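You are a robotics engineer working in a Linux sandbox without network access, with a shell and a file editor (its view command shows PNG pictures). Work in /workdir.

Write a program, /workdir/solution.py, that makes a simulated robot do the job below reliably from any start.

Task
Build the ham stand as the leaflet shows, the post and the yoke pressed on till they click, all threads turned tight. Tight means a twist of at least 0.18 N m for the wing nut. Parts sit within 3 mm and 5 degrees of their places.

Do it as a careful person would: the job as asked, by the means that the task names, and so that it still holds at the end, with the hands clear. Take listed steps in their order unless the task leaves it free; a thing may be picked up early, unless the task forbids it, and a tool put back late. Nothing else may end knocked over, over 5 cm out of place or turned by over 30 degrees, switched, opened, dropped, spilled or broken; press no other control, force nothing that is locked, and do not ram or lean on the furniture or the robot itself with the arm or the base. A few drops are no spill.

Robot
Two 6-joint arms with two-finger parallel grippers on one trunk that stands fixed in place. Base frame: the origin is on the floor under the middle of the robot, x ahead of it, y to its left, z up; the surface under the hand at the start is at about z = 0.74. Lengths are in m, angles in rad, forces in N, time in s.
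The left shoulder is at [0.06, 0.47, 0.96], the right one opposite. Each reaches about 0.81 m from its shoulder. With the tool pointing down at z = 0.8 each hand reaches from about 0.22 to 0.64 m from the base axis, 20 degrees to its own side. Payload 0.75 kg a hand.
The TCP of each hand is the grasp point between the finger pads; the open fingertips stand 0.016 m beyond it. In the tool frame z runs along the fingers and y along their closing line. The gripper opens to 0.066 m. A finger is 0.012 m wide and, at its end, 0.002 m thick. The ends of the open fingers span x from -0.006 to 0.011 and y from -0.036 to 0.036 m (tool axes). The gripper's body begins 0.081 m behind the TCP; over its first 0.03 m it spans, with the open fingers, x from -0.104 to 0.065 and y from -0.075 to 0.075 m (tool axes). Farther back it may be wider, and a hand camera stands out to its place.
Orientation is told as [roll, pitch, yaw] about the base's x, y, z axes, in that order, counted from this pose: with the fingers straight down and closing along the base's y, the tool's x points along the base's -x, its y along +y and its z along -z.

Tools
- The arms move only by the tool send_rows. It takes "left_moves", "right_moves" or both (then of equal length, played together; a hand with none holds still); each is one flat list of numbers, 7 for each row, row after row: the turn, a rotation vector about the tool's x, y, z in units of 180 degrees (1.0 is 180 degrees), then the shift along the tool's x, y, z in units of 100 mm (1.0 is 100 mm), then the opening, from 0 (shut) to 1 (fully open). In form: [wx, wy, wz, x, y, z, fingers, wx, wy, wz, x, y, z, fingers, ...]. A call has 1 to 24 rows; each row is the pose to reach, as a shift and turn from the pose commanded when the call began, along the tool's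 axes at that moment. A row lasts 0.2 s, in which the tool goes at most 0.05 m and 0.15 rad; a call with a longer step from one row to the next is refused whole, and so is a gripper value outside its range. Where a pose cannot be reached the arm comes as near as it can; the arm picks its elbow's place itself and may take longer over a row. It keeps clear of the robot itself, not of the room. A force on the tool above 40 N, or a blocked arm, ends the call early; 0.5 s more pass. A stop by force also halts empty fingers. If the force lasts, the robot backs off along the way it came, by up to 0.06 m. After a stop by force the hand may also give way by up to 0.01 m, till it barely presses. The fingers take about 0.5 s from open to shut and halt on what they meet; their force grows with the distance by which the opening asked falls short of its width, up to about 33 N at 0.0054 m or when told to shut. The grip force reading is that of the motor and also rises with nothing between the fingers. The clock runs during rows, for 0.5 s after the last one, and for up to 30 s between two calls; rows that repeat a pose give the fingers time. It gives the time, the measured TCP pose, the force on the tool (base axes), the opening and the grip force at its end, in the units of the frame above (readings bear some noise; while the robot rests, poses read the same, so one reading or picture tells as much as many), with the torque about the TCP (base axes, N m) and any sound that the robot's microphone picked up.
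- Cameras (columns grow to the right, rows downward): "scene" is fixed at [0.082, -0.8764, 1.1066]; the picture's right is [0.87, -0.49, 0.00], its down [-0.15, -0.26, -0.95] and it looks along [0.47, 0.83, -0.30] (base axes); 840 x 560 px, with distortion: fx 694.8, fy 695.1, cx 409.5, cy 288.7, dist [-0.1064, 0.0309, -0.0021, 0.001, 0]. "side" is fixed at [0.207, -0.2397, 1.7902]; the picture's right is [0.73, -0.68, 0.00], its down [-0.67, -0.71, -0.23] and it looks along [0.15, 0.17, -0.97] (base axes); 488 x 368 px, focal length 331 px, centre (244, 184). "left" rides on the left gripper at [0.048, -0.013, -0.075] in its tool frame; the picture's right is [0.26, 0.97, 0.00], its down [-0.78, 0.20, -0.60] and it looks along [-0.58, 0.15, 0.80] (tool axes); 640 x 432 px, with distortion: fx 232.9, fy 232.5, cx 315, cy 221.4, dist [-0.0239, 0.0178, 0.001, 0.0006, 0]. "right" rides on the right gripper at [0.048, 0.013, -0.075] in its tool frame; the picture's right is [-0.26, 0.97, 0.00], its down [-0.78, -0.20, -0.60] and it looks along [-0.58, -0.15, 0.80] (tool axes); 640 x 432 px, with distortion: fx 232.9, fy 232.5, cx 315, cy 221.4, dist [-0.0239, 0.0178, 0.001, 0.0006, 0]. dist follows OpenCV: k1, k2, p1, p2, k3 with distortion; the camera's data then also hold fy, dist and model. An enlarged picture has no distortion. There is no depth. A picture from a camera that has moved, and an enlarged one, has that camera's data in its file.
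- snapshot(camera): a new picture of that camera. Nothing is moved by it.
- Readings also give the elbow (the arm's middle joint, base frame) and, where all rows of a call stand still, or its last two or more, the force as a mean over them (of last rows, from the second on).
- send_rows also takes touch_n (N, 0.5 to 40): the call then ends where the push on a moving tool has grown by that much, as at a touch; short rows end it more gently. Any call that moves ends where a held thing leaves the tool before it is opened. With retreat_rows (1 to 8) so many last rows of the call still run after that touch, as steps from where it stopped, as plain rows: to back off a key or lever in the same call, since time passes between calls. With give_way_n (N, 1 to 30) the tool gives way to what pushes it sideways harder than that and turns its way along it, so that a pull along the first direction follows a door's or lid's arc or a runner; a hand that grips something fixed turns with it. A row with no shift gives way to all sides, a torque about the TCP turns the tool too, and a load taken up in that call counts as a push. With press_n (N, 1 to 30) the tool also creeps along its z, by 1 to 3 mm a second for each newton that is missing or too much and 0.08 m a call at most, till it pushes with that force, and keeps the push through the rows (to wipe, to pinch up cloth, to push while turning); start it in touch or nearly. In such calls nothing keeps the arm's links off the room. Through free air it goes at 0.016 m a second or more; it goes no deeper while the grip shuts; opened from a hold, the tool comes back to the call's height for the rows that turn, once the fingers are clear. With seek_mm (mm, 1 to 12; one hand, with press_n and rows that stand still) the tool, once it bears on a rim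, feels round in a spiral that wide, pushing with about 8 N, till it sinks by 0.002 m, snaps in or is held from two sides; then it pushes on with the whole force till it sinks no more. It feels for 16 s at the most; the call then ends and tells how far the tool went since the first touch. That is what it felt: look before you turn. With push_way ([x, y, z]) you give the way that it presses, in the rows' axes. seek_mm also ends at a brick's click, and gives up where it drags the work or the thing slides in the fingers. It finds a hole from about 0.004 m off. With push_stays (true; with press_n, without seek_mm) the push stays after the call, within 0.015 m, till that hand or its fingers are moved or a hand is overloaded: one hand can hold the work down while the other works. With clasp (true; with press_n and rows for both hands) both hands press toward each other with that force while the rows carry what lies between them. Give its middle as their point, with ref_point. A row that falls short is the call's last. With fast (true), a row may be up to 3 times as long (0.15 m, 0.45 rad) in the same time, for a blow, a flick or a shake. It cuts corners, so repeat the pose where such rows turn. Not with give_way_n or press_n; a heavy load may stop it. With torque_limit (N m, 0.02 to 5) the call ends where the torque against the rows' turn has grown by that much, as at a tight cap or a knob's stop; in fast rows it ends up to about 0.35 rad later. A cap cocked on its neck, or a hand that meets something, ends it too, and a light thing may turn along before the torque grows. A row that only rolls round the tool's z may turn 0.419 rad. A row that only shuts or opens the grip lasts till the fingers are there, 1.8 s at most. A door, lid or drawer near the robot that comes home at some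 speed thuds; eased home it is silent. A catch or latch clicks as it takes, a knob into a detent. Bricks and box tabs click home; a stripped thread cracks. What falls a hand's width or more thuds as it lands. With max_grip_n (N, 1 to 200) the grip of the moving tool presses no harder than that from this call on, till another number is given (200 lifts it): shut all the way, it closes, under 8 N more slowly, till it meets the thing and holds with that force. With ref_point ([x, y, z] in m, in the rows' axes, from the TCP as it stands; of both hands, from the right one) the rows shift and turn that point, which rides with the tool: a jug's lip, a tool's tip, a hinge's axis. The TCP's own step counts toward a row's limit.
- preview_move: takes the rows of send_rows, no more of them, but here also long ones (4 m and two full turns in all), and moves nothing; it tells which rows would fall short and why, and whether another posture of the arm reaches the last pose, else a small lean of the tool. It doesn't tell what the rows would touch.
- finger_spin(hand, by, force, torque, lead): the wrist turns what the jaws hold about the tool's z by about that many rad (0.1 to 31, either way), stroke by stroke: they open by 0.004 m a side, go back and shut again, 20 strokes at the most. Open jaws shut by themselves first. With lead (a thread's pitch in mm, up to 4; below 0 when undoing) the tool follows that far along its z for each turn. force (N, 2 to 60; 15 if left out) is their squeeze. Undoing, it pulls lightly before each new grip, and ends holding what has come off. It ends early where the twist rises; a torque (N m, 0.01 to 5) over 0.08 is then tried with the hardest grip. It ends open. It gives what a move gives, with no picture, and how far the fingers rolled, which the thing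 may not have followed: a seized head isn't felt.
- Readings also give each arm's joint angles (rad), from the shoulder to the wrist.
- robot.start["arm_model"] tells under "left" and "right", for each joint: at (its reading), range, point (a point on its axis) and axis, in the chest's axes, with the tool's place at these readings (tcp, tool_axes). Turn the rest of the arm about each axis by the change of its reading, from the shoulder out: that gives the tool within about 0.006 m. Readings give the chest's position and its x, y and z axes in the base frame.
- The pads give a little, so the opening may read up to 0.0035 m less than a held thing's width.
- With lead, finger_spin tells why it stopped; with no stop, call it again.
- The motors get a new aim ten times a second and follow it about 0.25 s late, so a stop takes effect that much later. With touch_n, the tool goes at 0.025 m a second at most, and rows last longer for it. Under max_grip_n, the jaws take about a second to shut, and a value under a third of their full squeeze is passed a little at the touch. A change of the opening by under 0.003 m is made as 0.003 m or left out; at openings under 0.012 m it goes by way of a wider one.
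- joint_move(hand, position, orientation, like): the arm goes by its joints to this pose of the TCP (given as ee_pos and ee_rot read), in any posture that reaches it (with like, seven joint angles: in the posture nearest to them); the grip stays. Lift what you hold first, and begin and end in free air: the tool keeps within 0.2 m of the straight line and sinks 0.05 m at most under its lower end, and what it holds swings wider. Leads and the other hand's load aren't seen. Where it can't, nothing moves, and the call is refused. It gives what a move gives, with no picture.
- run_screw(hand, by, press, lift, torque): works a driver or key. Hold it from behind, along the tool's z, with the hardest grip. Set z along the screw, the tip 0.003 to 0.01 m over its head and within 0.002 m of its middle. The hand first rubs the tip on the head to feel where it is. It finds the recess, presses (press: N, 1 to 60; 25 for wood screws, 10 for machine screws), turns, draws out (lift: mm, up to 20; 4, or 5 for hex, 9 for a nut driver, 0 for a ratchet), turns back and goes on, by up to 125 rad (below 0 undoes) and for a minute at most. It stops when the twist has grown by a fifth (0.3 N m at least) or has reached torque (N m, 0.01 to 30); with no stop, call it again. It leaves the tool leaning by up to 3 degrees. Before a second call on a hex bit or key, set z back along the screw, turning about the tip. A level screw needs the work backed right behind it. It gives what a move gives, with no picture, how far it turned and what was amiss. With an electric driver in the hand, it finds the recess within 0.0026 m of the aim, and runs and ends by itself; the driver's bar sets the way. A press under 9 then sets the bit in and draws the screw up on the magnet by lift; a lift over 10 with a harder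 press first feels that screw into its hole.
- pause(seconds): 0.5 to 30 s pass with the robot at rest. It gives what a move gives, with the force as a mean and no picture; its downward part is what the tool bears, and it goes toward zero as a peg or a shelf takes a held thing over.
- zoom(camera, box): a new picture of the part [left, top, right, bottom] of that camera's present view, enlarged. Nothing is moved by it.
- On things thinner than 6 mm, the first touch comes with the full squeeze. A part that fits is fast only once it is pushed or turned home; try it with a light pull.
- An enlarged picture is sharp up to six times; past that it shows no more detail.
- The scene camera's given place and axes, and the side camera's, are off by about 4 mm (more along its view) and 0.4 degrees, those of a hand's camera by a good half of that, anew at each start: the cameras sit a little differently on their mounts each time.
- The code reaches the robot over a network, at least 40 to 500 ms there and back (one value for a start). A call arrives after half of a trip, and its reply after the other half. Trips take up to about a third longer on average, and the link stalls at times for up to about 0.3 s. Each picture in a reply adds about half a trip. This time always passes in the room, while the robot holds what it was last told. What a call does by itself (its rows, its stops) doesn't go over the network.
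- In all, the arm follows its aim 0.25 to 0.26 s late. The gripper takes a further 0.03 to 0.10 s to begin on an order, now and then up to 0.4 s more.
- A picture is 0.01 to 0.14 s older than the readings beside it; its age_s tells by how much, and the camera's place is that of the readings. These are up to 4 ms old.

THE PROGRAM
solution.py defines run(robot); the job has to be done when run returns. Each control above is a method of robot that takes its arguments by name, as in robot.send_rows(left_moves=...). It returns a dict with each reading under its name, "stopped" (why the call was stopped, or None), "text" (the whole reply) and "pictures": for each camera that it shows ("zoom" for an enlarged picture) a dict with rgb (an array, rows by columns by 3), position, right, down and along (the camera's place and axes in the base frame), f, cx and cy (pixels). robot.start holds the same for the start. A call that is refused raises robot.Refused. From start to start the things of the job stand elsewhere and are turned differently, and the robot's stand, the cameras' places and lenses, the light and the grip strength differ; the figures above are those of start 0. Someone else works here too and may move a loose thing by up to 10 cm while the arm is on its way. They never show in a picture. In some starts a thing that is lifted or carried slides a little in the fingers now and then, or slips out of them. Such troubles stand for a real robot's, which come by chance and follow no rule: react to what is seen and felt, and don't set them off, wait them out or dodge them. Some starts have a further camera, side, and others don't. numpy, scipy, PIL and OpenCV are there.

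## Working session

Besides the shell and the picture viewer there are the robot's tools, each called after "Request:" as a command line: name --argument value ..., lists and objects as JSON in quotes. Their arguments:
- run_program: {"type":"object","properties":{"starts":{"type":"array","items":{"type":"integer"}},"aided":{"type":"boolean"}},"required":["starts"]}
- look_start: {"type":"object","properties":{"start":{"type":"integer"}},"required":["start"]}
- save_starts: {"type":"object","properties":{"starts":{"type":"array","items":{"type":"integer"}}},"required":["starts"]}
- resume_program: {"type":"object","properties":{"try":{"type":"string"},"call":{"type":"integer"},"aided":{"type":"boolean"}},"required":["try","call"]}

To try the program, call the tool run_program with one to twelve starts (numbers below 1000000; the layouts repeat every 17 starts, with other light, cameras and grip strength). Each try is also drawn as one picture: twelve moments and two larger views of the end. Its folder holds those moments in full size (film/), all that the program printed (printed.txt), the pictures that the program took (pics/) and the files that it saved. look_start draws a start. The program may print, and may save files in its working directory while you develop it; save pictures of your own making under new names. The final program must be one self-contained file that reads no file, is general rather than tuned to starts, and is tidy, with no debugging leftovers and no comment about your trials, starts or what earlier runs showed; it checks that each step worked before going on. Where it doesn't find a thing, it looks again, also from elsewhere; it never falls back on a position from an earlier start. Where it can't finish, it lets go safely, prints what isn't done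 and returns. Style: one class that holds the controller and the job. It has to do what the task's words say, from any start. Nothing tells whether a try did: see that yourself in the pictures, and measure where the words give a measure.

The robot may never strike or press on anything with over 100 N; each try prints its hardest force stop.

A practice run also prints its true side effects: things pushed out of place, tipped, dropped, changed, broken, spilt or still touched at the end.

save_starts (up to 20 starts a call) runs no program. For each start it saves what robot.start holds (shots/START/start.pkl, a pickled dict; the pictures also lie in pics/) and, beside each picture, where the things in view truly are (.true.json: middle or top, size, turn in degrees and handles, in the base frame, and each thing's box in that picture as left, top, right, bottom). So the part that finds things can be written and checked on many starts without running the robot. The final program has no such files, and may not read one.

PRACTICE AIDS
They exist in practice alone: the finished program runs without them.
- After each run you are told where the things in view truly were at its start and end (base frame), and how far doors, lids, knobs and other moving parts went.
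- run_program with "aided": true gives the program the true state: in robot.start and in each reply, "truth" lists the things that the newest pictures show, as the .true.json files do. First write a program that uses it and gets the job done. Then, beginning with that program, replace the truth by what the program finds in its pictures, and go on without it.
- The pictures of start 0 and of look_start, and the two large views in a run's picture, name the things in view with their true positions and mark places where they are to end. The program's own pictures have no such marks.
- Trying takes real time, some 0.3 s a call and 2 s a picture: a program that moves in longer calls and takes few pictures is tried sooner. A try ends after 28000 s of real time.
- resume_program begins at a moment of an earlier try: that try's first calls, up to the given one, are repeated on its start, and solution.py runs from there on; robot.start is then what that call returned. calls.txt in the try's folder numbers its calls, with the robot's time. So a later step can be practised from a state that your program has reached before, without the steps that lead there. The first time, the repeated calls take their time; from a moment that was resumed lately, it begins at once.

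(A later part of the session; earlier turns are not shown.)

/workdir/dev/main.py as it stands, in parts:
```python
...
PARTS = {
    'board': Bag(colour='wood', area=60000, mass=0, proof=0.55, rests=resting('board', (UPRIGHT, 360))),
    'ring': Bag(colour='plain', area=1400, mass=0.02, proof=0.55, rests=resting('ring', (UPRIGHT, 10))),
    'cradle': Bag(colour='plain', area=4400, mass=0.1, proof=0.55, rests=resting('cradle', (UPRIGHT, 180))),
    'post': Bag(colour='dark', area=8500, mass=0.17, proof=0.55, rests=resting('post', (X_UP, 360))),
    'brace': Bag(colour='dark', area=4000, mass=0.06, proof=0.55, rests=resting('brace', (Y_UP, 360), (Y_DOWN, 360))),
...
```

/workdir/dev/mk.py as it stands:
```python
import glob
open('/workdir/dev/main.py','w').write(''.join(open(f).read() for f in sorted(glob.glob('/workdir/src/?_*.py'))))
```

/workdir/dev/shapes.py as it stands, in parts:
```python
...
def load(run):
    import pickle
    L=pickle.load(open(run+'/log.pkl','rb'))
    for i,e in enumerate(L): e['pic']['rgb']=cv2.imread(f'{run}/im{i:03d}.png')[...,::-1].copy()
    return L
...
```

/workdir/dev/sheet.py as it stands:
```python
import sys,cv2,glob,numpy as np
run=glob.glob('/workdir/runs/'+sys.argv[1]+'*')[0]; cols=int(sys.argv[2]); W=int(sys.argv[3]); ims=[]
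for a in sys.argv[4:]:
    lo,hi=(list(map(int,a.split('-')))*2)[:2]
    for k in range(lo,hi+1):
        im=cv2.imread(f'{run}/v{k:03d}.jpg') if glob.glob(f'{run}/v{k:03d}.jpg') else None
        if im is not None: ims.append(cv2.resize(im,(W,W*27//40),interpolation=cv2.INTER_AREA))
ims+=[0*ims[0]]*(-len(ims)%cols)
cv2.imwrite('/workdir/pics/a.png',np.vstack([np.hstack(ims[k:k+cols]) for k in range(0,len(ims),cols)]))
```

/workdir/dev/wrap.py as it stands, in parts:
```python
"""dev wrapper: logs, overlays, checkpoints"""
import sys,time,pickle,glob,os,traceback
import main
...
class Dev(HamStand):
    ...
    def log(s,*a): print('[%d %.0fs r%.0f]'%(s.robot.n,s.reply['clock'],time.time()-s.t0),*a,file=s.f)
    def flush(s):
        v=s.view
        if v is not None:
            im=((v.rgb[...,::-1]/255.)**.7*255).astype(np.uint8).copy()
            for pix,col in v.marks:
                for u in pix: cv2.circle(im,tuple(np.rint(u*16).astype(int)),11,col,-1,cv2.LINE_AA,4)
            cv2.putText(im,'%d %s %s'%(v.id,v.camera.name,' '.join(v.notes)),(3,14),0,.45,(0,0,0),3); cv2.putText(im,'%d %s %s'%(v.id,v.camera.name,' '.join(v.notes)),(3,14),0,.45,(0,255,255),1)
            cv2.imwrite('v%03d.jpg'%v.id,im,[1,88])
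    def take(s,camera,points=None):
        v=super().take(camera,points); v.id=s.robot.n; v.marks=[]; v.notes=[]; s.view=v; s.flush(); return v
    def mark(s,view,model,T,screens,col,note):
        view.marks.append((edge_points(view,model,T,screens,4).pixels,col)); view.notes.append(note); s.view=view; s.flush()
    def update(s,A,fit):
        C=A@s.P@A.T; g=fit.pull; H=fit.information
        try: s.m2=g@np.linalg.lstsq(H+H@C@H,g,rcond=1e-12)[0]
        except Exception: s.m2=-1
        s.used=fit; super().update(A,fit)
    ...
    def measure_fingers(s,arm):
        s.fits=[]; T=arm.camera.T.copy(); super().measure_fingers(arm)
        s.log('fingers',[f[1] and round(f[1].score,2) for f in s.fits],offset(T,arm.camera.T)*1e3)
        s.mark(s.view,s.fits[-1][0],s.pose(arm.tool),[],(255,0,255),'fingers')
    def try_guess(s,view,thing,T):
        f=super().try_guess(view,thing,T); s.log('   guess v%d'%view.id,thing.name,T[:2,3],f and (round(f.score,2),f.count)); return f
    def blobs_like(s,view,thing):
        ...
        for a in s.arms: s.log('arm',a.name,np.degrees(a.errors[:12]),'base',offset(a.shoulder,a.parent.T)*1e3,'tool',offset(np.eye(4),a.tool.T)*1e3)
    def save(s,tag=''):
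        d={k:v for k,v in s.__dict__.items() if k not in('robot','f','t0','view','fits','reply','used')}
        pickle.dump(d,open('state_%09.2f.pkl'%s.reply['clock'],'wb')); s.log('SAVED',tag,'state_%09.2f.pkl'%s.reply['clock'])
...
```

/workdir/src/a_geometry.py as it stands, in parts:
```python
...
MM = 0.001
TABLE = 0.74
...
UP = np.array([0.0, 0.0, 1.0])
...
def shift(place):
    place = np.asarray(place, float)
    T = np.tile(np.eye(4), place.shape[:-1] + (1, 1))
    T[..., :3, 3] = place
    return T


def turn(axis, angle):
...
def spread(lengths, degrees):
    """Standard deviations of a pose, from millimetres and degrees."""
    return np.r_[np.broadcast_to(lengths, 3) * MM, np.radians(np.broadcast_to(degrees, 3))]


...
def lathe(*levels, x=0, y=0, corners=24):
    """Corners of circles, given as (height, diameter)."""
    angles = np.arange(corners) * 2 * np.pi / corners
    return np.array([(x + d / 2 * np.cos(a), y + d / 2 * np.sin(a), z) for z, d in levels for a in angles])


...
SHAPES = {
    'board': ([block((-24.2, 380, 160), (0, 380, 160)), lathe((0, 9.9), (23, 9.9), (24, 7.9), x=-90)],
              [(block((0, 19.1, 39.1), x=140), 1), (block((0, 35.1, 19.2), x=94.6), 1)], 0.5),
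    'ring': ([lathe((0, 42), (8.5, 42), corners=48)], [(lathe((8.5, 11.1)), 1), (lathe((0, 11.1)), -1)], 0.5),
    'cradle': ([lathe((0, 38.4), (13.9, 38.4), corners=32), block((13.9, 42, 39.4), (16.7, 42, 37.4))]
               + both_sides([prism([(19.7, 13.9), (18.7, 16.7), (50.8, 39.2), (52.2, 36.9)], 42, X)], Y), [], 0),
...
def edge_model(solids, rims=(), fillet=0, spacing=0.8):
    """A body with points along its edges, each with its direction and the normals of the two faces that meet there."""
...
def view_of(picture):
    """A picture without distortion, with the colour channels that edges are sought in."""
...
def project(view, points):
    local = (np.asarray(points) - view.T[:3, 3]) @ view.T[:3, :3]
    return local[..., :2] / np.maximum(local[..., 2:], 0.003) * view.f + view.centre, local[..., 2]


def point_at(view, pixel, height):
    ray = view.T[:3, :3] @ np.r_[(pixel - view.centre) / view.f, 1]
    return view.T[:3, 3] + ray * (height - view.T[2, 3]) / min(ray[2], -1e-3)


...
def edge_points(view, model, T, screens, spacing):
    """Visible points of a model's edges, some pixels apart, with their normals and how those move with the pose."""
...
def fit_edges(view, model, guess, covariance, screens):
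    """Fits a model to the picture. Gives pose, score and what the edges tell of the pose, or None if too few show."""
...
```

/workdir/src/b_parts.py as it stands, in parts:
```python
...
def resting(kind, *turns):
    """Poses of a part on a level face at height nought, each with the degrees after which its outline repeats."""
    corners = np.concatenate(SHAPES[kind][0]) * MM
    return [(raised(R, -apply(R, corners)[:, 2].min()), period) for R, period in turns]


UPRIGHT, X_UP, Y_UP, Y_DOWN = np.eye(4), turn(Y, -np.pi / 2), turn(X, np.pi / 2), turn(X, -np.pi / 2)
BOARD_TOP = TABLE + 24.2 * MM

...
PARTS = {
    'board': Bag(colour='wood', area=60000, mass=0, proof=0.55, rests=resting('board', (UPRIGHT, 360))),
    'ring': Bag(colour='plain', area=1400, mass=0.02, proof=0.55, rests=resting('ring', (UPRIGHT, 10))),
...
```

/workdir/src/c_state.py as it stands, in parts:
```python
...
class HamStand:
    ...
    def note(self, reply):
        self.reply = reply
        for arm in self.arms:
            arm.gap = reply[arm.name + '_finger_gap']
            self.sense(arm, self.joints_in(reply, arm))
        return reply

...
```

```bash
cd /workdir; d=$(ls -d runs/* | tail -1); sed 's/np.float64//' $d/log.txt | cut -c1-170 | head -150
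```

```text
[3 5s r4]   follow left miss [ 8.3 -0.6 -4.6  1.2  9.4  5.2] mm [-0.4  2.4  1.5] F [0.9, -0.5, -0.1]
[3 5s r4]   follow right miss [ 0.9  0.6  6.9  1.  -2.6  3.8] mm [-1.1  0.2 -2.2] F [-2.0, 0.9, -3.8]
[4 5s r6]   blobs v4 board [(0.97, [0.61, -0.07]), (0.63, [0.21, -0.33])]
[5 5s r7]    guess v5 board [ 0.61 -0.07] ((0.8), 1010)
[5 5s r8]    guess v5 board [ 0.61 -0.07] ((0.89), 1032)
[5 5s r8]    v5 scene board 0.89 n 1032 d [-0.1 -0.   0.1  0.   0.   0. ] m2 0 
[6 9s r10]   follow left miss [-5.5  5.4 -6.7 -1.2 -4.2 -8.3] mm [ 0.3 -3.6 -0.1] F [5.0, -5.0, 2.4]
[8 9s r12] fingers [(0.89), np.float64(0.89)] [-0.39 -0.63  3.71  4.07  0.2   1.67]
[9 9s r13]    v9 left board 0.69 0.70 n 125 d [16.3  3.4 10.2 -0.9 -0.6  1.4] m2 1 
[9 9s r13]   blobs v9 ring [(0.85, [0.26, 0.56]), (0.54, [0.44, -0.16]), (0.52, [0.27, -0.05])]
[10 9s r13]    guess v10 ring [0.26 0.56] ((0.15), 192)
[11 9s r14]    guess v11 ring [ 0.44 -0.16] ((0.22), 77)
[12 9s r15]    guess v12 ring [ 0.27 -0.05] ((0.12), 203)
[12 9s r15]   blobs v9 cradle [(0.95, [0.39, 0.26]), (0.71, [0.26, 0.56]), (0.66, [0.27, 0.14])]
[13 9s r16]    guess v13 cradle [0.39 0.26] ((0.66), 582)
[13 9s r16]    guess v13 cradle [0.39 0.26] ((0.65), 582)
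[13 9s r16]    v13 left cradle 0.66 0.66 n 582 d [ 0.   0.1 -0.1 -0.  -0.  -0. ] m2 0 
[13 9s r17]   blobs v9 post [(0.82, [0.25, 0.37]), (0.72, [0.41, 0.14]), (0.71, [0.39, -0.22]), (0.68, [0.26, -0.22])]
[14 9s r18]    guess v14 post [0.25 0.37] ((0.3), 758)
[14 9s r18]    guess v14 post [0.25 0.51] ((0.31), 702)
[15 9s r19]    guess v15 post [0.41 0.14] ((0.24), 472)
[15 9s r19]    guess v15 post [0.48 0.03] ((0.26), 436)
[15 9s r19]    guess v15 post [0.51 0.05] ((0.27), 435)
[15 9s r19]    guess v15 post [0.42 0.14] ((0.08), 543)
[15 9s r20]    guess v15 post [0.41 0.14] ((0.22), 489)
[16 9s r21]    guess v16 post [ 0.39 -0.22] ((0.23), 439)
[16 9s r21]    guess v16 post [ 0.47 -0.32] ((0.27), 378)
[16 9s r21]    guess v16 post [ 0.42 -0.35] ((0.1), 381)
[16 9s r21]    guess v16 post [ 0.39 -0.22] ((0.24), 430)
[16 9s r21]    guess v16 post [ 0.4  -0.22] ((0.23), 439)
[16 9s r22]   blobs v9 brace [(0.91, [0.41, 0.14]), (0.85, [0.41, -0.28]), (0.8, [0.26, -0.09]), (0.55, [0.2, 0.06])]
[17 9s r23]    guess v17 brace [0.41 0.14] ((0.82), 427)
[17 9s r24]    guess v17 brace [0.41 0.14] ((0.41), 429)
[17 9s r24]    guess v17 brace [0.41 0.14] ((0.41), 429)
[17 9s r24]    guess v17 brace [0.42 0.14] ((0.41), 429)
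[17 9s r24]    guess v17 brace [0.41 0.14] ((0.82), 427)
[17 9s r24]    v17 left brace 0.82 n 427 d [-0.   0.  -0.2  0.1  0.1  0.2] m2 1 
[17 9s r24]   blobs v9 yoke [(0.82, [0.41, -0.23]), (0.8, [0.27, -0.12])]
[18 9s r26]    guess v18 yoke [ 0.41 -0.23] ((0.39), 311)
[18 9s r26]    guess v18 yoke [ 0.44 -0.26] ((0.14), 236)
[18 9s r26]    guess v18 yoke [ 0.42 -0.27] ((0.4), 347)
[18 9s r26]    guess v18 yoke [ 0.4  -0.27] ((0.41), 350)
[18 9s r26]    guess v18 yoke [ 0.39 -0.24] ((0.37), 313)
[19 9s r27]    guess v19 yoke [ 0.27 -0.12] ((0.25), 408)
[19 9s r27]    guess v19 yoke [ 0.28 -0.12] ((0.48), 663)
[19 9s r28]    guess v19 yoke [ 0.26 -0.12] ((0.3), 493)
[19 9s r28]    guess v19 yoke [ 0.27 -0.08] ((0.54), 554)
[19 9s r28]    guess v19 yoke [ 0.27 -0.15] ((0.53), 528)
[19 9s r28]   blobs v9 bar [(0.71, [0.28, 0.6]), (0.56, [0.26, 0.14])]
[20 9s r29]    guess v20 bar [0.28 0.6 ] ((0.44), 178)
[20 9s r29]    guess v20 bar [0.24 0.6 ] ((0.44), 178)
[20 9s r29]    guess v20 bar [0.23 0.59] ((0.5), 250)
[20 9s r29]    guess v20 bar [0.23 0.56] ((0.51), 251)
[20 9s r29]    guess v20 bar [0.27 0.61] ((0.44), 178)
[21 9s r30]    guess v21 bar [0.26 0.14] ((0.42), 563)
[21 9s r30]    guess v21 bar [0.26 0.14] ((0.42), 530)
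[21 9s r30]    guess v21 bar [0.28 0.14] ((0.12), 462)
[21 9s r31]    guess v21 bar [0.26 0.13] ((0.08), 435)
[21 9s r31]    guess v21 bar [0.27 0.13] ((0.1), 393)
[21 9s r31]   blobs v9 nut [(0.77, [0.23, 0.55]), (0.72, [0.25, -0.14]), (0.7, [0.43, -0.15]), (0.65, [0.58, 0.19]), (0.53, [0.42, -0.2])]
[22 9s r32]    guess v22 nut [0.23 0.55] ((0.14), 28)
[22 9s r32]    guess v22 nut [0.23 0.55] ((0.15), 34)
[22 9s r32]    guess v22 nut [0.23 0.55] ((0.08), 42)
[22 9s r32]    guess v22 nut [0.23 0.55] ((0.15), 23)
[22 9s r32]    guess v22 nut [0.23 0.55] ((0.16), 22)
[23 9s r33]    guess v23 nut [ 0.25 -0.14] ((0.01), 34)
[23 9s r33]    guess v23 nut [ 0.25 -0.14] ((0.01), 72)
[23 9s r33]    guess v23 nut [ 0.25 -0.14] ((0.02), 27)
[23 9s r33]    guess v23 nut [ 0.25 -0.14] ((0.01), 26)
[23 9s r33]    guess v23 nut [ 0.25 -0.14] ((0.02), 59)
[24 9s r34]    guess v24 nut [ 0.43 -0.15] ((0.31), 86)
[24 9s r34]    guess v24 nut [ 0.42 -0.15] ((0.31), 86)
[24 9s r34]    guess v24 nut [ 0.43 -0.15] ((0.2), 79)
[24 9s r34]    guess v24 nut [ 0.43 -0.15] ((0.2), 55)
[24 9s r34]    guess v24 nut [ 0.42 -0.15] ((0.22), 23)
[24 9s r35]   blobs v9 nut [(0.77, [0.23, 0.55]), (0.72, [0.25, -0.14]), (0.7, [0.43, -0.15]), (0.65, [0.58, 0.19]), (0.53, [0.42, -0.2])]
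[25 9s r36]    guess v25 nut [0.23 0.55] ((0.16), 37)
[25 9s r36]    guess v25 nut [0.23 0.55] ((0.12), 29)
[25 9s r36]    guess v25 nut [0.23 0.55] ((0.12), 29)
[25 9s r36]    guess v25 nut [0.23 0.55] ((0.15), 25)
[25 9s r36]    guess v25 nut [0.23 0.55] ((0.16), 21)
[26 9s r37]    guess v26 nut [ 0.25 -0.14] ((0.01), 44)
[26 9s r37]    guess v26 nut [ 0.25 -0.14] ((0.01), 59)
[26 9s r37]    guess v26 nut [ 0.25 -0.14] ((0.01), 30)
[26 9s r37]    guess v26 nut [ 0.25 -0.14] ((0.01), 21)
[26 9s r37]    guess v26 nut [ 0.25 -0.14] ((0.01), 78)
[27 9s r37]    guess v27 nut [ 0.43 -0.15] ((0.32), 86)
[27 9s r37]    guess v27 nut [ 0.42 -0.15] ((0.32), 86)
[27 9s r38]    guess v27 nut [ 0.43 -0.15] ((0.22), 74)
[27 9s r38]    guess v27 nut [ 0.43 -0.15] ((0.2), 52)
[27 9s r38]    guess v27 nut [ 0.42 -0.15] ((0.27), 21)
[28 24s r40]   follow left miss [-3.4 -5.1  8.5  2.   1.6 -2.9] mm [-2.8 -0.2 -0.6] F [-6.2, 1.2, -1.3]
[29 24s r41]    v29 left board 0.86 n 142 d [ 3.5 -6.4  4.7 -0.4 -0.2  0.1] m2 3 
[29 24s r41]   blobs v29 ring []
[29 24s r41]   blobs v29 post []
[29 24s r41]   blobs v29 yoke []
[29 24s r41]   blobs v29 bar [(0.68, [0.76, -0.0])]
[30 24s r42]    guess v30 bar [ 0.76 -0.  ] ((0.46), 467)
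[30 24s r42]    guess v30 bar [ 0.76 -0.  ] ((0.45), 464)
[30 24s r42]    guess v30 bar [ 0.77 -0.02] ((0.41), 518)
[30 24s r42]    guess v30 bar [ 0.79 -0.06] ((0.28), 277)
[30 24s r42]    guess v30 bar [ 0.79 -0.05] ((0.34), 225)
[30 24s r42]   blobs v29 nut [(0.9, [0.5, 0.35]), (0.79, [0.58, 0.19])]
[31 24s r43]    guess v31 nut [0.5  0.35] ((0.37), 292)
[31 24s r44]    guess v31 nut [0.5  0.35] ((0.36), 291)
[31 24s r44]    guess v31 nut [0.5  0.35] ((0.36), 292)
[31 24s r44]    guess v31 nut [0.5  0.35] ((0.37), 292)
[31 24s r44]    guess v31 nut [0.5  0.35] ((0.14), 294)
[32 24s r45]    guess v32 nut [0.58 0.19] ((0.15), 280)
[32 24s r45]    guess v32 nut [0.58 0.19] ((0.14), 288)
[32 24s r45]    guess v32 nut [0.58 0.19] ((0.14), 282)
[32 24s r45]    guess v32 nut [0.59 0.19] ((0.14), 287)
[32 24s r45]    guess v32 nut [0.58 0.18] ((0.13), 308)
[32 24s r45]   blobs v29 nut [(0.9, [0.5, 0.35]), (0.79, [0.58, 0.19])]
[33 24s r46]    guess v33 nut [0.5  0.35] ((0.28), 292)
[33 24s r46]    guess v33 nut [0.5  0.35] ((0.36), 293)
[33 24s r46]    guess v33 nut [0.5  0.35] ((0.36), 293)
[33 24s r46]    guess v33 nut [0.5  0.35] ((0.36), 294)
[33 24s r47]    guess v33 nut [0.5  0.35] ((0.13), 293)
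[34 24s r48]    guess v34 nut [0.58 0.19] ((0.16), 275)
[34 24s r48]    guess v34 nut [0.58 0.19] ((0.14), 286)
[34 24s r48]    guess v34 nut [0.58 0.19] ((0.17), 280)
[34 24s r48]    guess v34 nut [0.59 0.19] ((0.16), 286)
[34 24s r48]    guess v34 nut [0.58 0.18] ((0.14), 307)
[35 31s r51]   follow left miss [ 0.1  1.8  7.4 -1.5 -2.6 -2.6] mm [-0.9  0.8 -3.6] F [-3.1, 3.0, -2.9]
[36 31s r52]    v36 left board 0.89 n 357 d [ 1.2  2.2  2.5  0.   0.  -0.3] m2 3 
[36 31s r52]    v36 left brace 0.66 0.70 n 40 d [-2.2  1.3  0.2  0.1  0.1  0. ] m2 6 
[36 31s r52]   blobs v36 ring [(0.84, [0.77, 0.05]), (0.57, [0.64, -0.33])]
[37 31s r53]    guess v37 ring [0.77 0.05] ((0.26), 153)
[38 31s r53]    guess v38 ring [ 0.64 -0.33] ((0.18), 162)
[38 31s r54]   blobs v36 post [(0.92, [0.45, -0.04]), (0.8, [0.4, -0.21]), (0.73, [0.27, -0.2])]
[39 31s r55]    guess v39 post [ 0.45 -0.04] ((0.56), 630)
[39 31s r55]    guess v39 post [ 0.45 -0.18] ((0.36), 588)
[39 31s r55]    guess v39 post [ 0.43 -0.17] ((0.36), 595)
[39 31s r55]    guess v39 post [ 0.47 -0.04] ((0.55), 630)
[39 31s r55]    v39 left post 0.60 0.60 n 628 d [ 0.1 -0.2 -0.4 -0.  -0.1 -0. ] m2 1 
[39 31s r56]   blobs v36 yoke [(0.87, [0.4, -0.27])]
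[40 31s r57]    guess v40 yoke [ 0.4  -0.27] ((0.57), 404)
[40 31s r57]    guess v40 yoke [ 0.41 -0.24] ((0.44), 251)
[40 31s r57]    guess v40 yoke [ 0.42 -0.27] ((0.56), 403)
[40 31s r57]    guess v40 yoke [ 0.43 -0.27] ((0.34), 324)
[40 31s r57]    guess v40 yoke [ 0.39 -0.26] ((0.55), 403)
[40 31s r57]    v40 left yoke 0.57 0.57 n 405 d [ 0.  -0.1 -0.1  0.   0.  -0. ] m2 1 
[40 31s r58]   blobs v36 bar [(0.84, [0.81, 0.05]), (0.84, [0.63, -0.36])]
[41 31s r59]    guess v41 bar [0.81 0.05] ((0.54), 167)
[41 31s r59]    guess v41 bar [0.77 0.01] ((0.5), 189)
[41 31s r59]    guess v41 bar [0.76 0.01] ((0.5), 190)
[41 31s r59]    guess v41 bar [0.8  0.04] ((0.52), 191)
[41 31s r59]    guess v41 bar [0.75 0.02] ((0.5), 190)
[42 31s r60]    guess v42 bar [ 0.63 -0.36] ((0.84), 342)
```

```bash
cd /workdir; d=$(ls -d runs/* | tail -1); sed 's/np.float64//' $d/log.txt | tail -n +151 | grep -v "guess\|blobs" | cut -c1-190 | tail -62; python3 dev/sheet.py 009 3 600 8 9 13 19 29 31 32 36 39
```

```text
[42 31s r60]    v42 left bar 0.85 n 342 d [ 0.3 -0.4 -0.3 -0.   0.1 -0.1] m2 3 
[47 40s r68]   follow left miss [-5.7  2.2 -7.1 -2.8  3.6  9.9] mm [-0.9 -3.5  1.2] F [3.4, -1.7, 0.0]
[48 40s r69]    v48 left board 0.78 n 357 d [-0.2  0.2  0.6 -0.1  0.1 -0.1] m2 2 
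[48 40s r69]    v48 left cradle 0.46 0.42 n 178 d [-0.4 -1.  -0.7 -0.1  0.  -0.1] m2 4 
[48 40s r69]    v48 left brace 0.93 n 64 d [-0.1  0.3 -0.4 -0.  -0.   0.1] m2 2 
[56 48s r80]   follow left miss [ 0.7 -5.6  5.9  1.2 -4.9 -0.4] mm [-0.7  0.5 -0.4] F [-2.7, -0.5, -1.4]
[57 48s r82]    v57 left cradle 0.72 n 106 d [ 1.9 -1.2  2.1 -0.2 -0.3  0. ] m2 1 
[57 48s r82]    v57 left brace 0.75 n 105 d [ 0.2 -0.  -0.5  0.   0.   0. ] m2 0 
[62 53s r89]   follow right miss [-1.8  0.9 -1.6  0.   0.6 -3.8] mm [ 0.7 -0.3  0.1] F [-2.1, -2.6, -2.3]
[64 53s r91] fingers [(0.89), np.float64(0.91)] [-2.2   1.54  0.07 -5.47 -2.7   3.6 ]
[65 53s r92]    v65 right board 0.94 n 179 d [-0.6 15.1  2.1 -2.9 -2.1  6.7] m2 4 
[65 53s r92]    v65 right cradle 0.52 0.48 n 61 d [ 0.5 -0.7 -1.5 -0.1 -0.2  0.1] m2 1 
[65 53s r92]    v65 right post 0.85 n 113 d [ 0.3  0.5 -1.1  0.1 -0.   0. ] m2 2 
[65 53s r92]    v65 right brace 0.80 n 97 d [ 0.1  0.2  0.2 -0.1  0.1 -0.1] m2 2 
[65 53s r92]    v65 right yoke 0.71 n 160 d [-0.1  0.3 -0.5  0.1 -0.  -0.1] m2 1 
[65 53s r92]    v65 right bar 0.91 n 75 d [-0.2 -0.2 -1.7  0.1  0.2 -0. ] m2 4 
[66 53s r93]    v66 right ring 0.70 0.70 n 257 d [-0.  -0.2  0.2  0.   0.  -0. ] m2 1 
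[67 58s r96]   follow right miss [-6.1  2.6 -6.3 -0.8 -0.6 -4.9] mm [ 2.6 -2.1  1. ] F [1.0, -0.9, -0.8]
[68 58s r97]    v68 right board 0.87 n 256 d [ 0.1  3.8  3.1  0.3 -0.1  0.1] m2 2 
[68 58s r97]    v68 right bar 0.92 n 108 d [-0.8 -0.2 -0.7  0.1  0.1 -0.2] m2 3 
[71 63s r103]   follow right miss [ 5.7  0.4 -9.3  2.8  7.9 -1.6] mm [-2.3  2.9  2.6] F [-1.2, 0.4, 0.4]
[72 63s r104]    v72 right board 0.91 n 426 d [-0.1 -2.6  1.1 -0.3  0.1 -0.1] m2 3 
[72 63s r104]    v72 right ring 0.82 n 55 d [ 0.8 -0.4 -1.1  0.  -0.1 -0. ] m2 4 
[72 63s r104]    v72 right cradle 0.64 0.61 n 95 d [ 0.1  0.1 -0.5 -0.1 -0.   0. ] m2 1 
[72 63s r104]    v72 right post 0.82 n 116 d [-0.2 -0.4 -0.4  0.1 -0.  -0. ] m2 3 
[72 63s r104]    v72 right brace 0.87 n 125 d [ 0.   0.2 -0.  -0.  -0.  -0. ] m2 2 
[75 68s r109]   follow right miss [ -0.5  -1.2   5.9  -1.1 -12.2   0.7] mm [ 0.6  0.  -0.4] F [4.4, 1.9, -0.7]
[76 68s r110]    v76 right board 0.89 n 401 d [ 1.  -0.3  0.9 -0.1  0.  -0.1] m2 3 
[76 68s r110]    v76 right post 0.79 n 143 d [ 0.2  1.2 -0.1 -0.  -0.  -0.1] m2 6 
[76 68s r110]    v76 right yoke 0.64 0.62 n 275 d [ 0.  -0.  -0.4  0.  -0.  -0.1] m2 2 
[77 72s r114]   follow right miss [10.4 -1.3 -0.4 -0.9  0.8  7. ] mm [-0.6  2.3  0.4] F [5.2, 3.2, 2.3]
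[78 72s r115]    v78 right board 0.88 n 16 d [-0.5  2.2  1.6  0.2 -0.1  0.1] m2 2 
[78 72s r115]    v78 right post 0.83 n 96 d [ 1.2  0.2  0.1  0.   0.1 -0. ] m2 6 
[78 72s r115]    v78 right yoke 0.66 0.67 n 82 d [-0.3  0.1 -0.1  0.  -0.1 -0.1] m2 2 
[78 72s r115]    v78 right bar 0.87 n 74 d [-0.  -0.1 -0.7  0.   0.1 -0. ] m2 3 
[81 72s r119]    v81 scene board 0.90 n 352 d [-0.  -0.1  0.   0.  -0.  -0.1] m2 0 
[81 72s r119]    v81 scene ring 0.23 0.82 n 41 d [ 0.3 -8.4 -0.4  0.  -0.   2.1] m2 4 MOVED
[81 72s r119]    v81 scene cradle 0.43 0.66 n 102 d [-0.5 -8.4 -0.4 -0.  -0.   0.1] m2 4 MOVED
[81 72s r120]    v81 scene post 0.50 0.74 n 158 d [-0.5 -5.6 -0.2 -0.  -0.  -0.4] m2 4 MOVED
[81 72s r120]    v81 scene brace 0.43 0.87 n 87 d [-1.1 -6.9 -0.2 -0.  -0.  -0.6] m2 3 MOVED
[81 72s r120]    v81 scene yoke 0.33 0.64 n 264 d [-0.  -4.2 -0.3  0.  -0.  -0.7] m2 2 MOVED
[81 72s r120]    v81 scene bar 0.63 0.89 n 122 d [-1.4 -3.6 -0.2 -0.   0.  -0.4] m2 4 MOVED
[87 72s r131] thing board True [610.4 -65.4 764.3] yaw -89.5 tilt 0.1
[87 72s r131] thing ring True [312.6 115.7 744.3] yaw 1.3 tilt 0.1
[87 72s r131] thing cradle True [397.9 258.  759.6] yaw 76.8 tilt 0.1
[87 72s r131] thing post True [ 452.  -114.1  753.9] yaw 71.1 tilt 89.9
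[87 72s r131] thing brace True [441.2 125.5 749. ] yaw -102.4 tilt 89.9
[87 72s r131] thing yoke True [ 431.6 -244.7  756. ] yaw 49.2 tilt 90.0
[87 72s r131] thing bar True [ 633.2 -353.2  746.9] yaw 165.5 tilt 0.1
[87 72s r131] thing nut False [ 0.   0.  11.5] yaw 0.0 tilt 0.0
[87 72s r131] thing nut False [ 0.   0.  11.5] yaw 0.0 tilt 0.0
[87 72s r131] arm left [ 0.19  0.14 -0.32  0.17  1.44  1.74  0.    0.03 -0.06 -0.05 -0.03  0.  ] base [-0.15 -0.51  0.65 -0.13  3.3   0.21] tool [ 0.25 -0.03  0.18 -2.81 -3.71  0.43]
[87 72s r131] arm right [-0.65 -0.5  -0.09  3.13 -0.1   5.25  0.    0.06 -0.09 -0.09 -0.12  0.  ] base [-1.53 -0.5   0.43 -1.21  4.97 -0.71] tool [-0.19 -1.29  0.04 -2.67 -0.35  2.15]
[87 72s r131] SAVED  state_000072.30.pkl
```

View /workdir/pics/a.png

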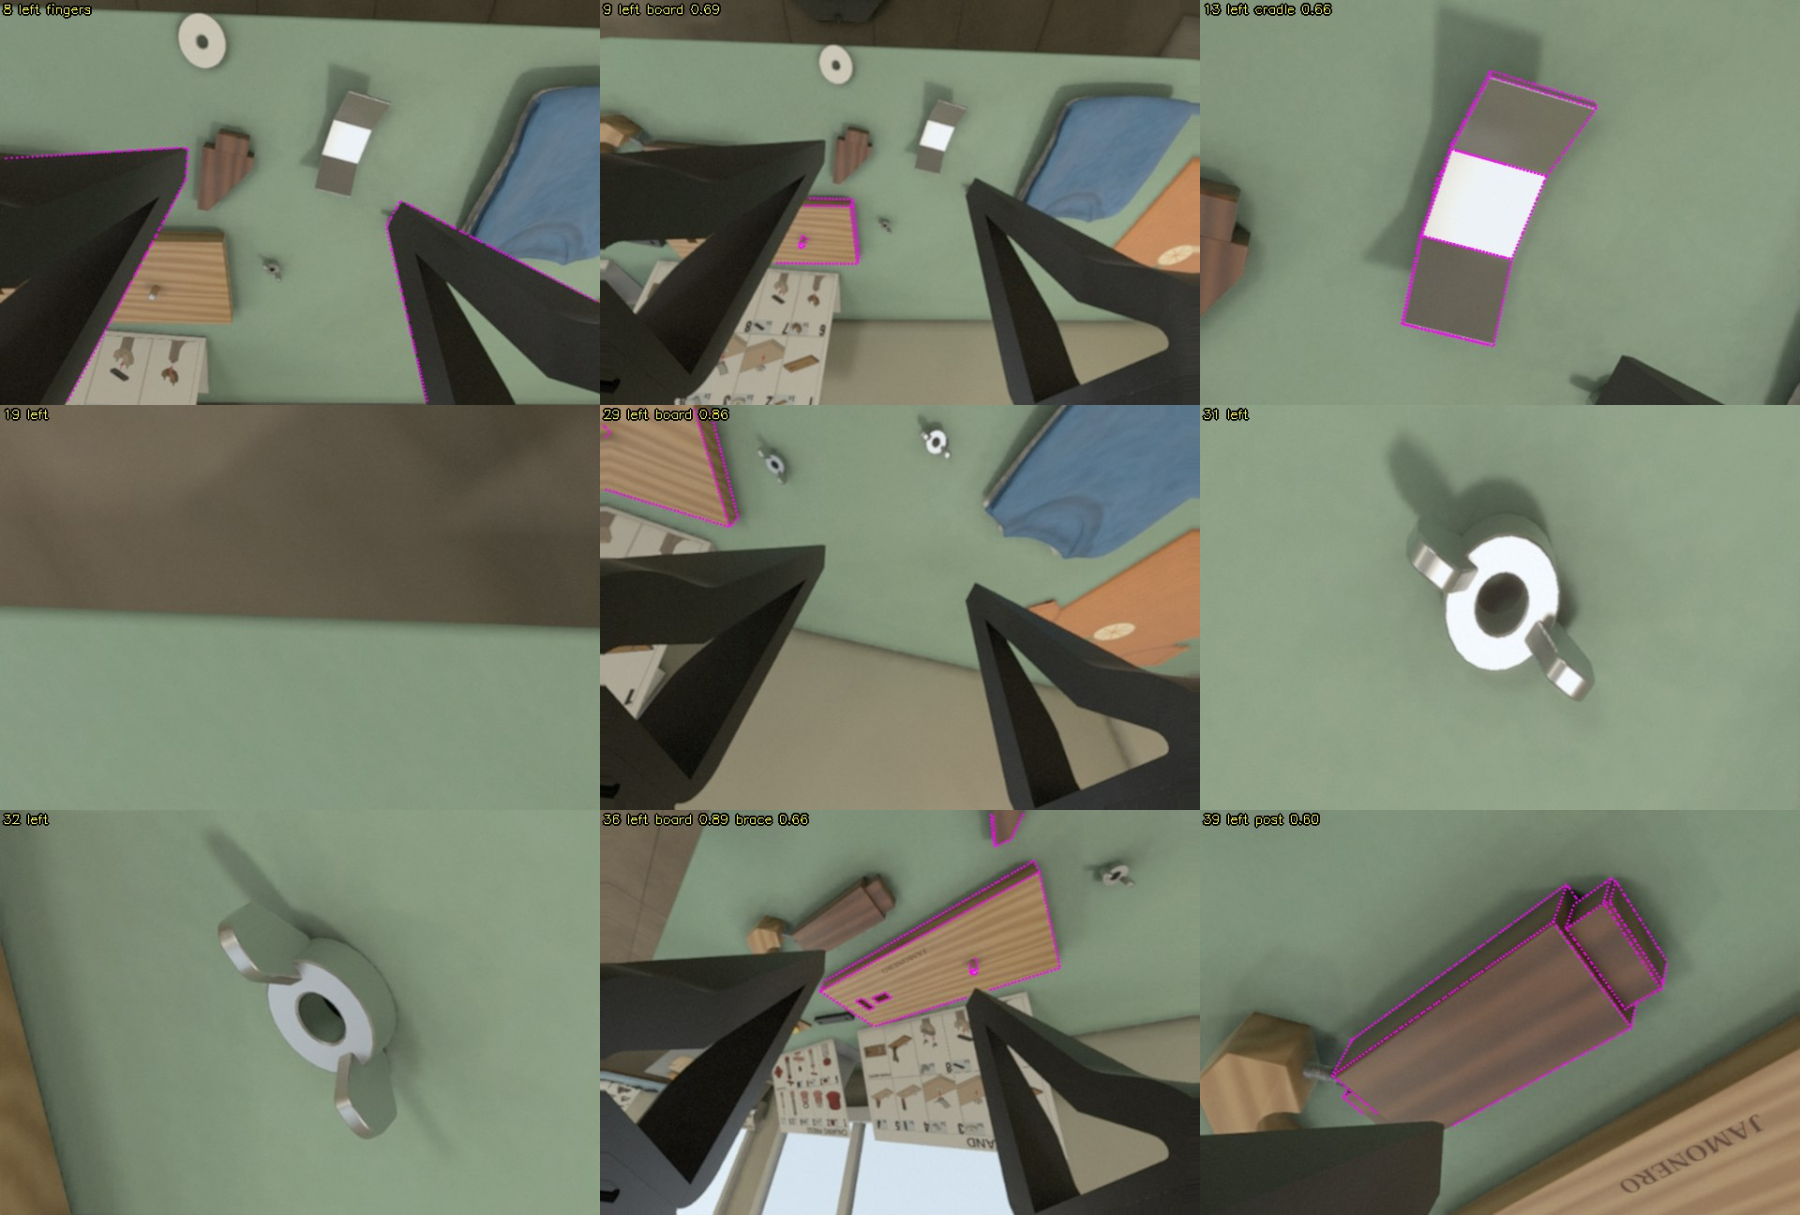

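```bash
cd /workdir; ls runs/009_start3/pics | sed -n '1,14p;40,44p' | tr '\n' ' '; sed -n 16,21p runs/009_start3/calls.txt; df -h /workdir | tail -1; du -sh runs/009_start3; cat runs/009_start3/pics/$(ls runs/009_start3/pics | grep json | sed -n 20p) | tr -d ' \n' | cut -c1-400
```

```text
000_left.json 000_left.png 000_right.json 000_right.png 000_scene.json 000_scene.png 000_side.json 000_side.png 005_scene.json 005_scene.png 006_zoom.json 006_zoom.png 008_zoom.json 008_zoom.png 023_zoom.png 024_zoom.json 024_zoom.png 025_zoom.json 025_zoom.png 16 13.3 s zoom
17 14.8 s zoom
18 16.0 s zoom
19 16.7 s zoom
20 17.7 s zoom
21 18.2 s zoom
/dev/vda        252G  2.0G   80G   3% /
52M	runs/009_start3
{"position":[0.2913,0.194,1.0943],"right":[-0.0613,0.9982,-0.0035],"down":[0.8009,0.0513,0.5967],"along":[0.5958,0.0337,-0.8025],"f":965.8,"cx":-693.0,"cy":911.4,"age_s":0.044}
```

```bash
cd /workdir; python3 - <<'E'
s=open('dev/wrap.py').read()
a=s.index('    def save(s')
s=s[:a]+'''    def dump(s,name,**more):
        d={k:v for k,v in s.__dict__.items() if k not in('robot','f','t0','view','fits','reply','used')}; d.update(more)
        names={id(t.model):t.name for t in s.things}; names.update({id(c.lens.rgb):'none' for c in s.cameras.values()}); names.update({id(c.lens.channels):'none' for c in s.cameras.values()})
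        class Pk(pickle.Pickler):
            def persistent_id(p,o): return names.get(id(o))
        with gzip.open(name,'wb',1) as f: Pk(f).dump(d)
    def save(s,tag=''):
        s.dump('state_%09.2f.pkl'%s.reply['clock']); s.log('SAVED',tag,'state_%09.2f.pkl'%s.reply['clock'])
    def restore(s,folder):
        f=min(glob.glob(f'/workdir/runs/{folder}*/state_*.pkl'),key=lambda f:abs(float(f[-13:-4])-s.robot.start['clock']))
        s.__dict__.update(undump(f)); s.log('restored',f); s.note(s.robot.start)
MODELS={}
def undump(name):
    class Up(pickle.Unpickler):
        def persistent_load(p,k):
            if k!='none' and k not in MODELS: MODELS[k]=edge_model(*SHAPES[k])
            return MODELS.get(k)
    return Up(gzip.open(name,'rb')).load()
def snap(run,k,cls=HamStand):
    """state and view as they were when picture k was taken"""
    s=cls.__new__(cls); s.__dict__.update(undump(glob.glob(f'/workdir/runs/{run}*/snap{k:03d}.pkl')[0])); w=s.shot
    v=view_of(dict(rgb=w.rgb,f=w.f,cx=w.centre[0]+.5,cy=w.centre[1]+.5,position=w.T[:3,3],right=w.T[:3,0],down=w.T[:3,1],along=w.T[:3,2])); v.camera=w.camera; v.colours=None
    return s,v
def paint(v,items,up=1):
    im=cv2.resize(((v.rgb[...,::-1]/255.)**.7*255).astype(np.uint8),None,fx=up,fy=up,interpolation=cv2.INTER_CUBIC)
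    for m,T,sc in items:
        for u in edge_points(v,m,T,sc,3).pixels: cv2.circle(im,tuple(np.rint(((u+.5)*up-.5)*16).astype(int)),10,(255,0,255),-1,cv2.LINE_AA,4)
    return im
'''
s=s.replace("import sys,time,pickle,glob,os,traceback","import sys,time,pickle,glob,os,traceback,gzip")
s=s.replace("s.view=v; s.flush(); return v","s.view=v; s.flush()\n        s.dump('snap%03d.pkl'%v.id,shot=Bag(rgb=v.rgb,f=v.f,centre=v.centre,T=v.T,camera=camera)); return v")
s=s.replace("T[:2,3],f and (round(f.score,2),f.count))","T[:2,3],f and '%.2f %d'%(f.score,f.count))").replace("[f[1] and round(f[1].score,2) for f in s.fits]","[f[1] and '%.2f'%f[1].score for f in s.fits]")
open('dev/wrap.py','w').write(s)
s=open('src/b_parts.py').read()
s=s.replace("BOARD_TOP = TABLE + 24.2 * MM","BOARD_TOP = TABLE + 26 * MM").replace("rests=resting('board', (UPRIGHT, 360))","rests=[(shift((BOARD_TOP - TABLE) * UP), 360)]")
open('src/b_parts.py','w').write(s)
s=open('src/a_geometry.py').read()
s=s.replace("lathe((0, 9.9), (23, 9.9), (24, 7.9), x=-90)","lathe((0, 9.9), (22.2, 9.9), (23.2, 7.9), x=-90)")
open('src/a_geometry.py','w').write(s)
E
python3 dev/mk.py; cd dev; cat > u2.py <<'E'
from wrap import *
import json
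def pic(n):
    p=json.load(open(f'/workdir/runs/009_start3/pics/{n:03d}_zoom.json')); p['rgb']=cv2.imread(f'/workdir/runs/009_start3/pics/{n:03d}_zoom.png')[...,::-1].copy(); return view_of(p)
v=pic(20); print(v.f,v.channels[50:150,100:300].std((0,1)),v.channels[50:150,100:300].mean((0,1)),v.channels[350:400,100:300].std((0,1)))
ims=[paint(v,[])[:432]]
m=edge_model(*SHAPES['nut'])
for n in(32,33):
    v=pic(n); p=point_at(v,v.size/2,.752); best=None
    for yaw in np.radians(np.arange(0,180,15)):
        f=fit_edges(v,m,shift((*p[:2],.74))@turn(Z,yaw),np.diag(spread((3,3,5),(3,3,8))**2),[])
        if best is None or f.score>best.score: best=f
    print(best.score,v.f/project(v,p)[1]); ims.append(paint(v,[(m,best.T,[])],2)[200:632,320:960])
cv2.imwrite('../pics/a.png',np.hstack(ims))
E
python3 u2.py
```

```text
1146.2 [18.9  16.15  3.11] [ 75.12 -26.57  14.22] [4.25 2.16 0.99]Traceback (most recent call last):
  File "/workdir/dev/u2.py", line 9, in <module>
    v=pic(n); p=point_at(v,v.size/2,.752); best=None
  File "/workdir/dev/u2.py", line 4, in pic
    p=json.load(open(f'/workdir/runs/009_start3/pics/{n:03d}_zoom.json')); p['rgb']=cv2.imread(f'/workdir/runs/009_start3/pics/{n:03d}_zoom.png')[...,::-1].copy(); return view_of(p)
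                ~~~~^^^^^^^^^^^^^^^^^^^^^^^^^^^^^^^^^^^^^^^^^^^^^^^^^^^^
FileNotFoundError: [Errno 2] No such file or directory: '/workdir/runs/009_start3/pics/032_zoom.json'
```

View /workdir/pics/a.png

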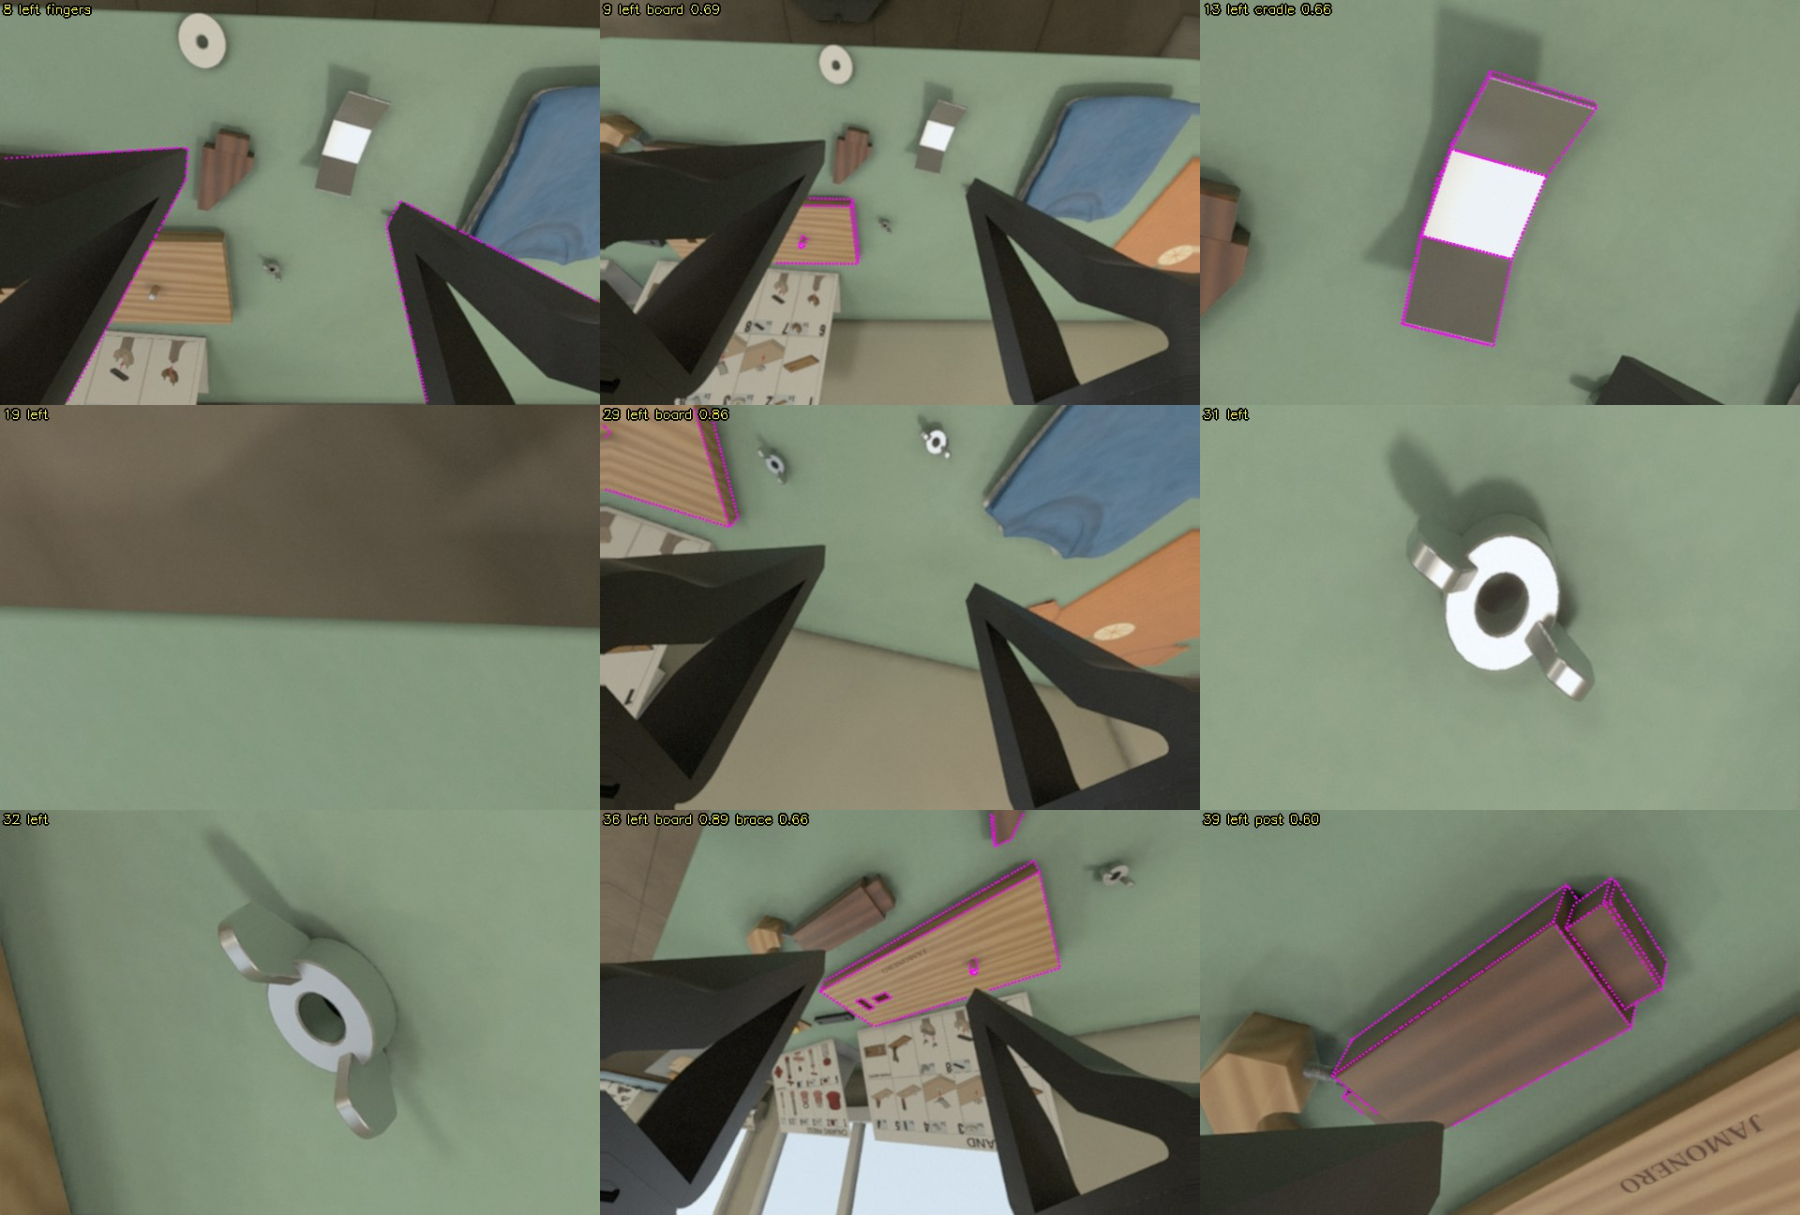

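```bash
cd /workdir/dev; ls ../runs/009_start3/pics | grep png | tr '\n' ' ' | cut -c1-700; cat > u2.py <<'E'
from wrap import *
import json
F=sorted(glob.glob('/workdir/runs/009_start3/pics/*_zoom.png'))
def pic(n):
    ref=cv2.imread(f'/workdir/runs/009_start3/v{n:03d}.jpg',0); r=cv2.resize(ref,(32,20)).astype(float).ravel()
    f=max(F,key=lambda f:np.corrcoef(cv2.resize(cv2.imread(f,0),(32,20)).ravel(),r)[0,1]); print(f)
    p=json.load(open(f[:-3]+'json')); p['rgb']=cv2.imread(f)[...,::-1].copy(); return view_of(p)
v=pic(19); print(v.f,v.channels[50:100,100:150].std((0,1)),v.channels[50:150,100:300].mean((0,1)),v.channels[350:400,100:300].std((0,1)))
m=edge_model(*SHAPES['yoke']); p=point_at(v,v.size/2,.752); best=None
for R,_ in PARTS['yoke'].rests:
  for yaw in np.radians(np.arange(0,360,30)):
    f=fit_edges(v,m,shift((*p[:2],.74))@turn(Z,yaw)@R,np.diag(spread((5,5,5),(3,3,8))**2),[])
    if f and (best is None or f.score>best.score): best=f
print(best.score,best.count); ims=[paint(v,[(m,best.T,[])])[:430]]
m=edge_model(*SHAPES['nut'])
for n in(31,32):
    v=pic(n); p=point_at(v,v.size/2,.752); best=None
    for yaw in np.radians(np.arange(0,180,15)):
        f=fit_edges(v,m,shift((*p[:2],.74))@turn(Z,yaw),np.diag(spread((3,3,5),(3,3,8))**2),[])
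        if best is None or f.score>best.score: best=f
    print(best.score,v.f/project(v,p)[1]); ims.append(paint(v,[(m,best.T,[])],2)[200:630,380:900])
cv2.imwrite('../pics/a.png',np.hstack(ims))
E
python3 u2.py
```

```text
000_left.png 000_right.png 000_scene.png 000_side.png 005_scene.png 006_zoom.png 008_zoom.png 009_zoom.png 010_left.png 011_zoom.png 012_zoom.png 014_zoom.png 015_zoom.png 016_zoom.png 017_zoom.png 018_zoom.png 019_zoom.png 020_zoom.png 022_zoom.png 023_zoom.png 024_zoom.png 025_zoom.png 026_zoom.png 027_zoom.png 028_zoom.png 029_zoom.png 030_zoom.png 033_left.png 034_zoom.png 035_zoom.png 036_zoom.png 037_zoom.png 039_zoom.png 041_left.png 042_zoom.png 043_zoom.png 044_zoom.png 046_zoom.png 047_zoom.png 048_zoom.png 049_zoom.png 050_zoom.png 051_zoom.png 052_zoom.png 055_left.png 056_zoom.png 057_zoom.png 058_zoom.png 059_zoom.png 060_zoom.png 061_zoom.png 062_zoom.png 065_left.png 066_zoom
/workdir/runs/009_start3/pics/022_zoom.png
1292.2 [1.56 0.99 0.56] [58.88 16.85 19.78] [1.03 1.32 0.55]
0.5232333607251963 741
/workdir/runs/009_start3/pics/035_zoom.png
0.45839272945620346 6020.324416459223
/workdir/runs/009_start3/pics/036_zoom.png
0.423831672827037 5304.653980941597
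```

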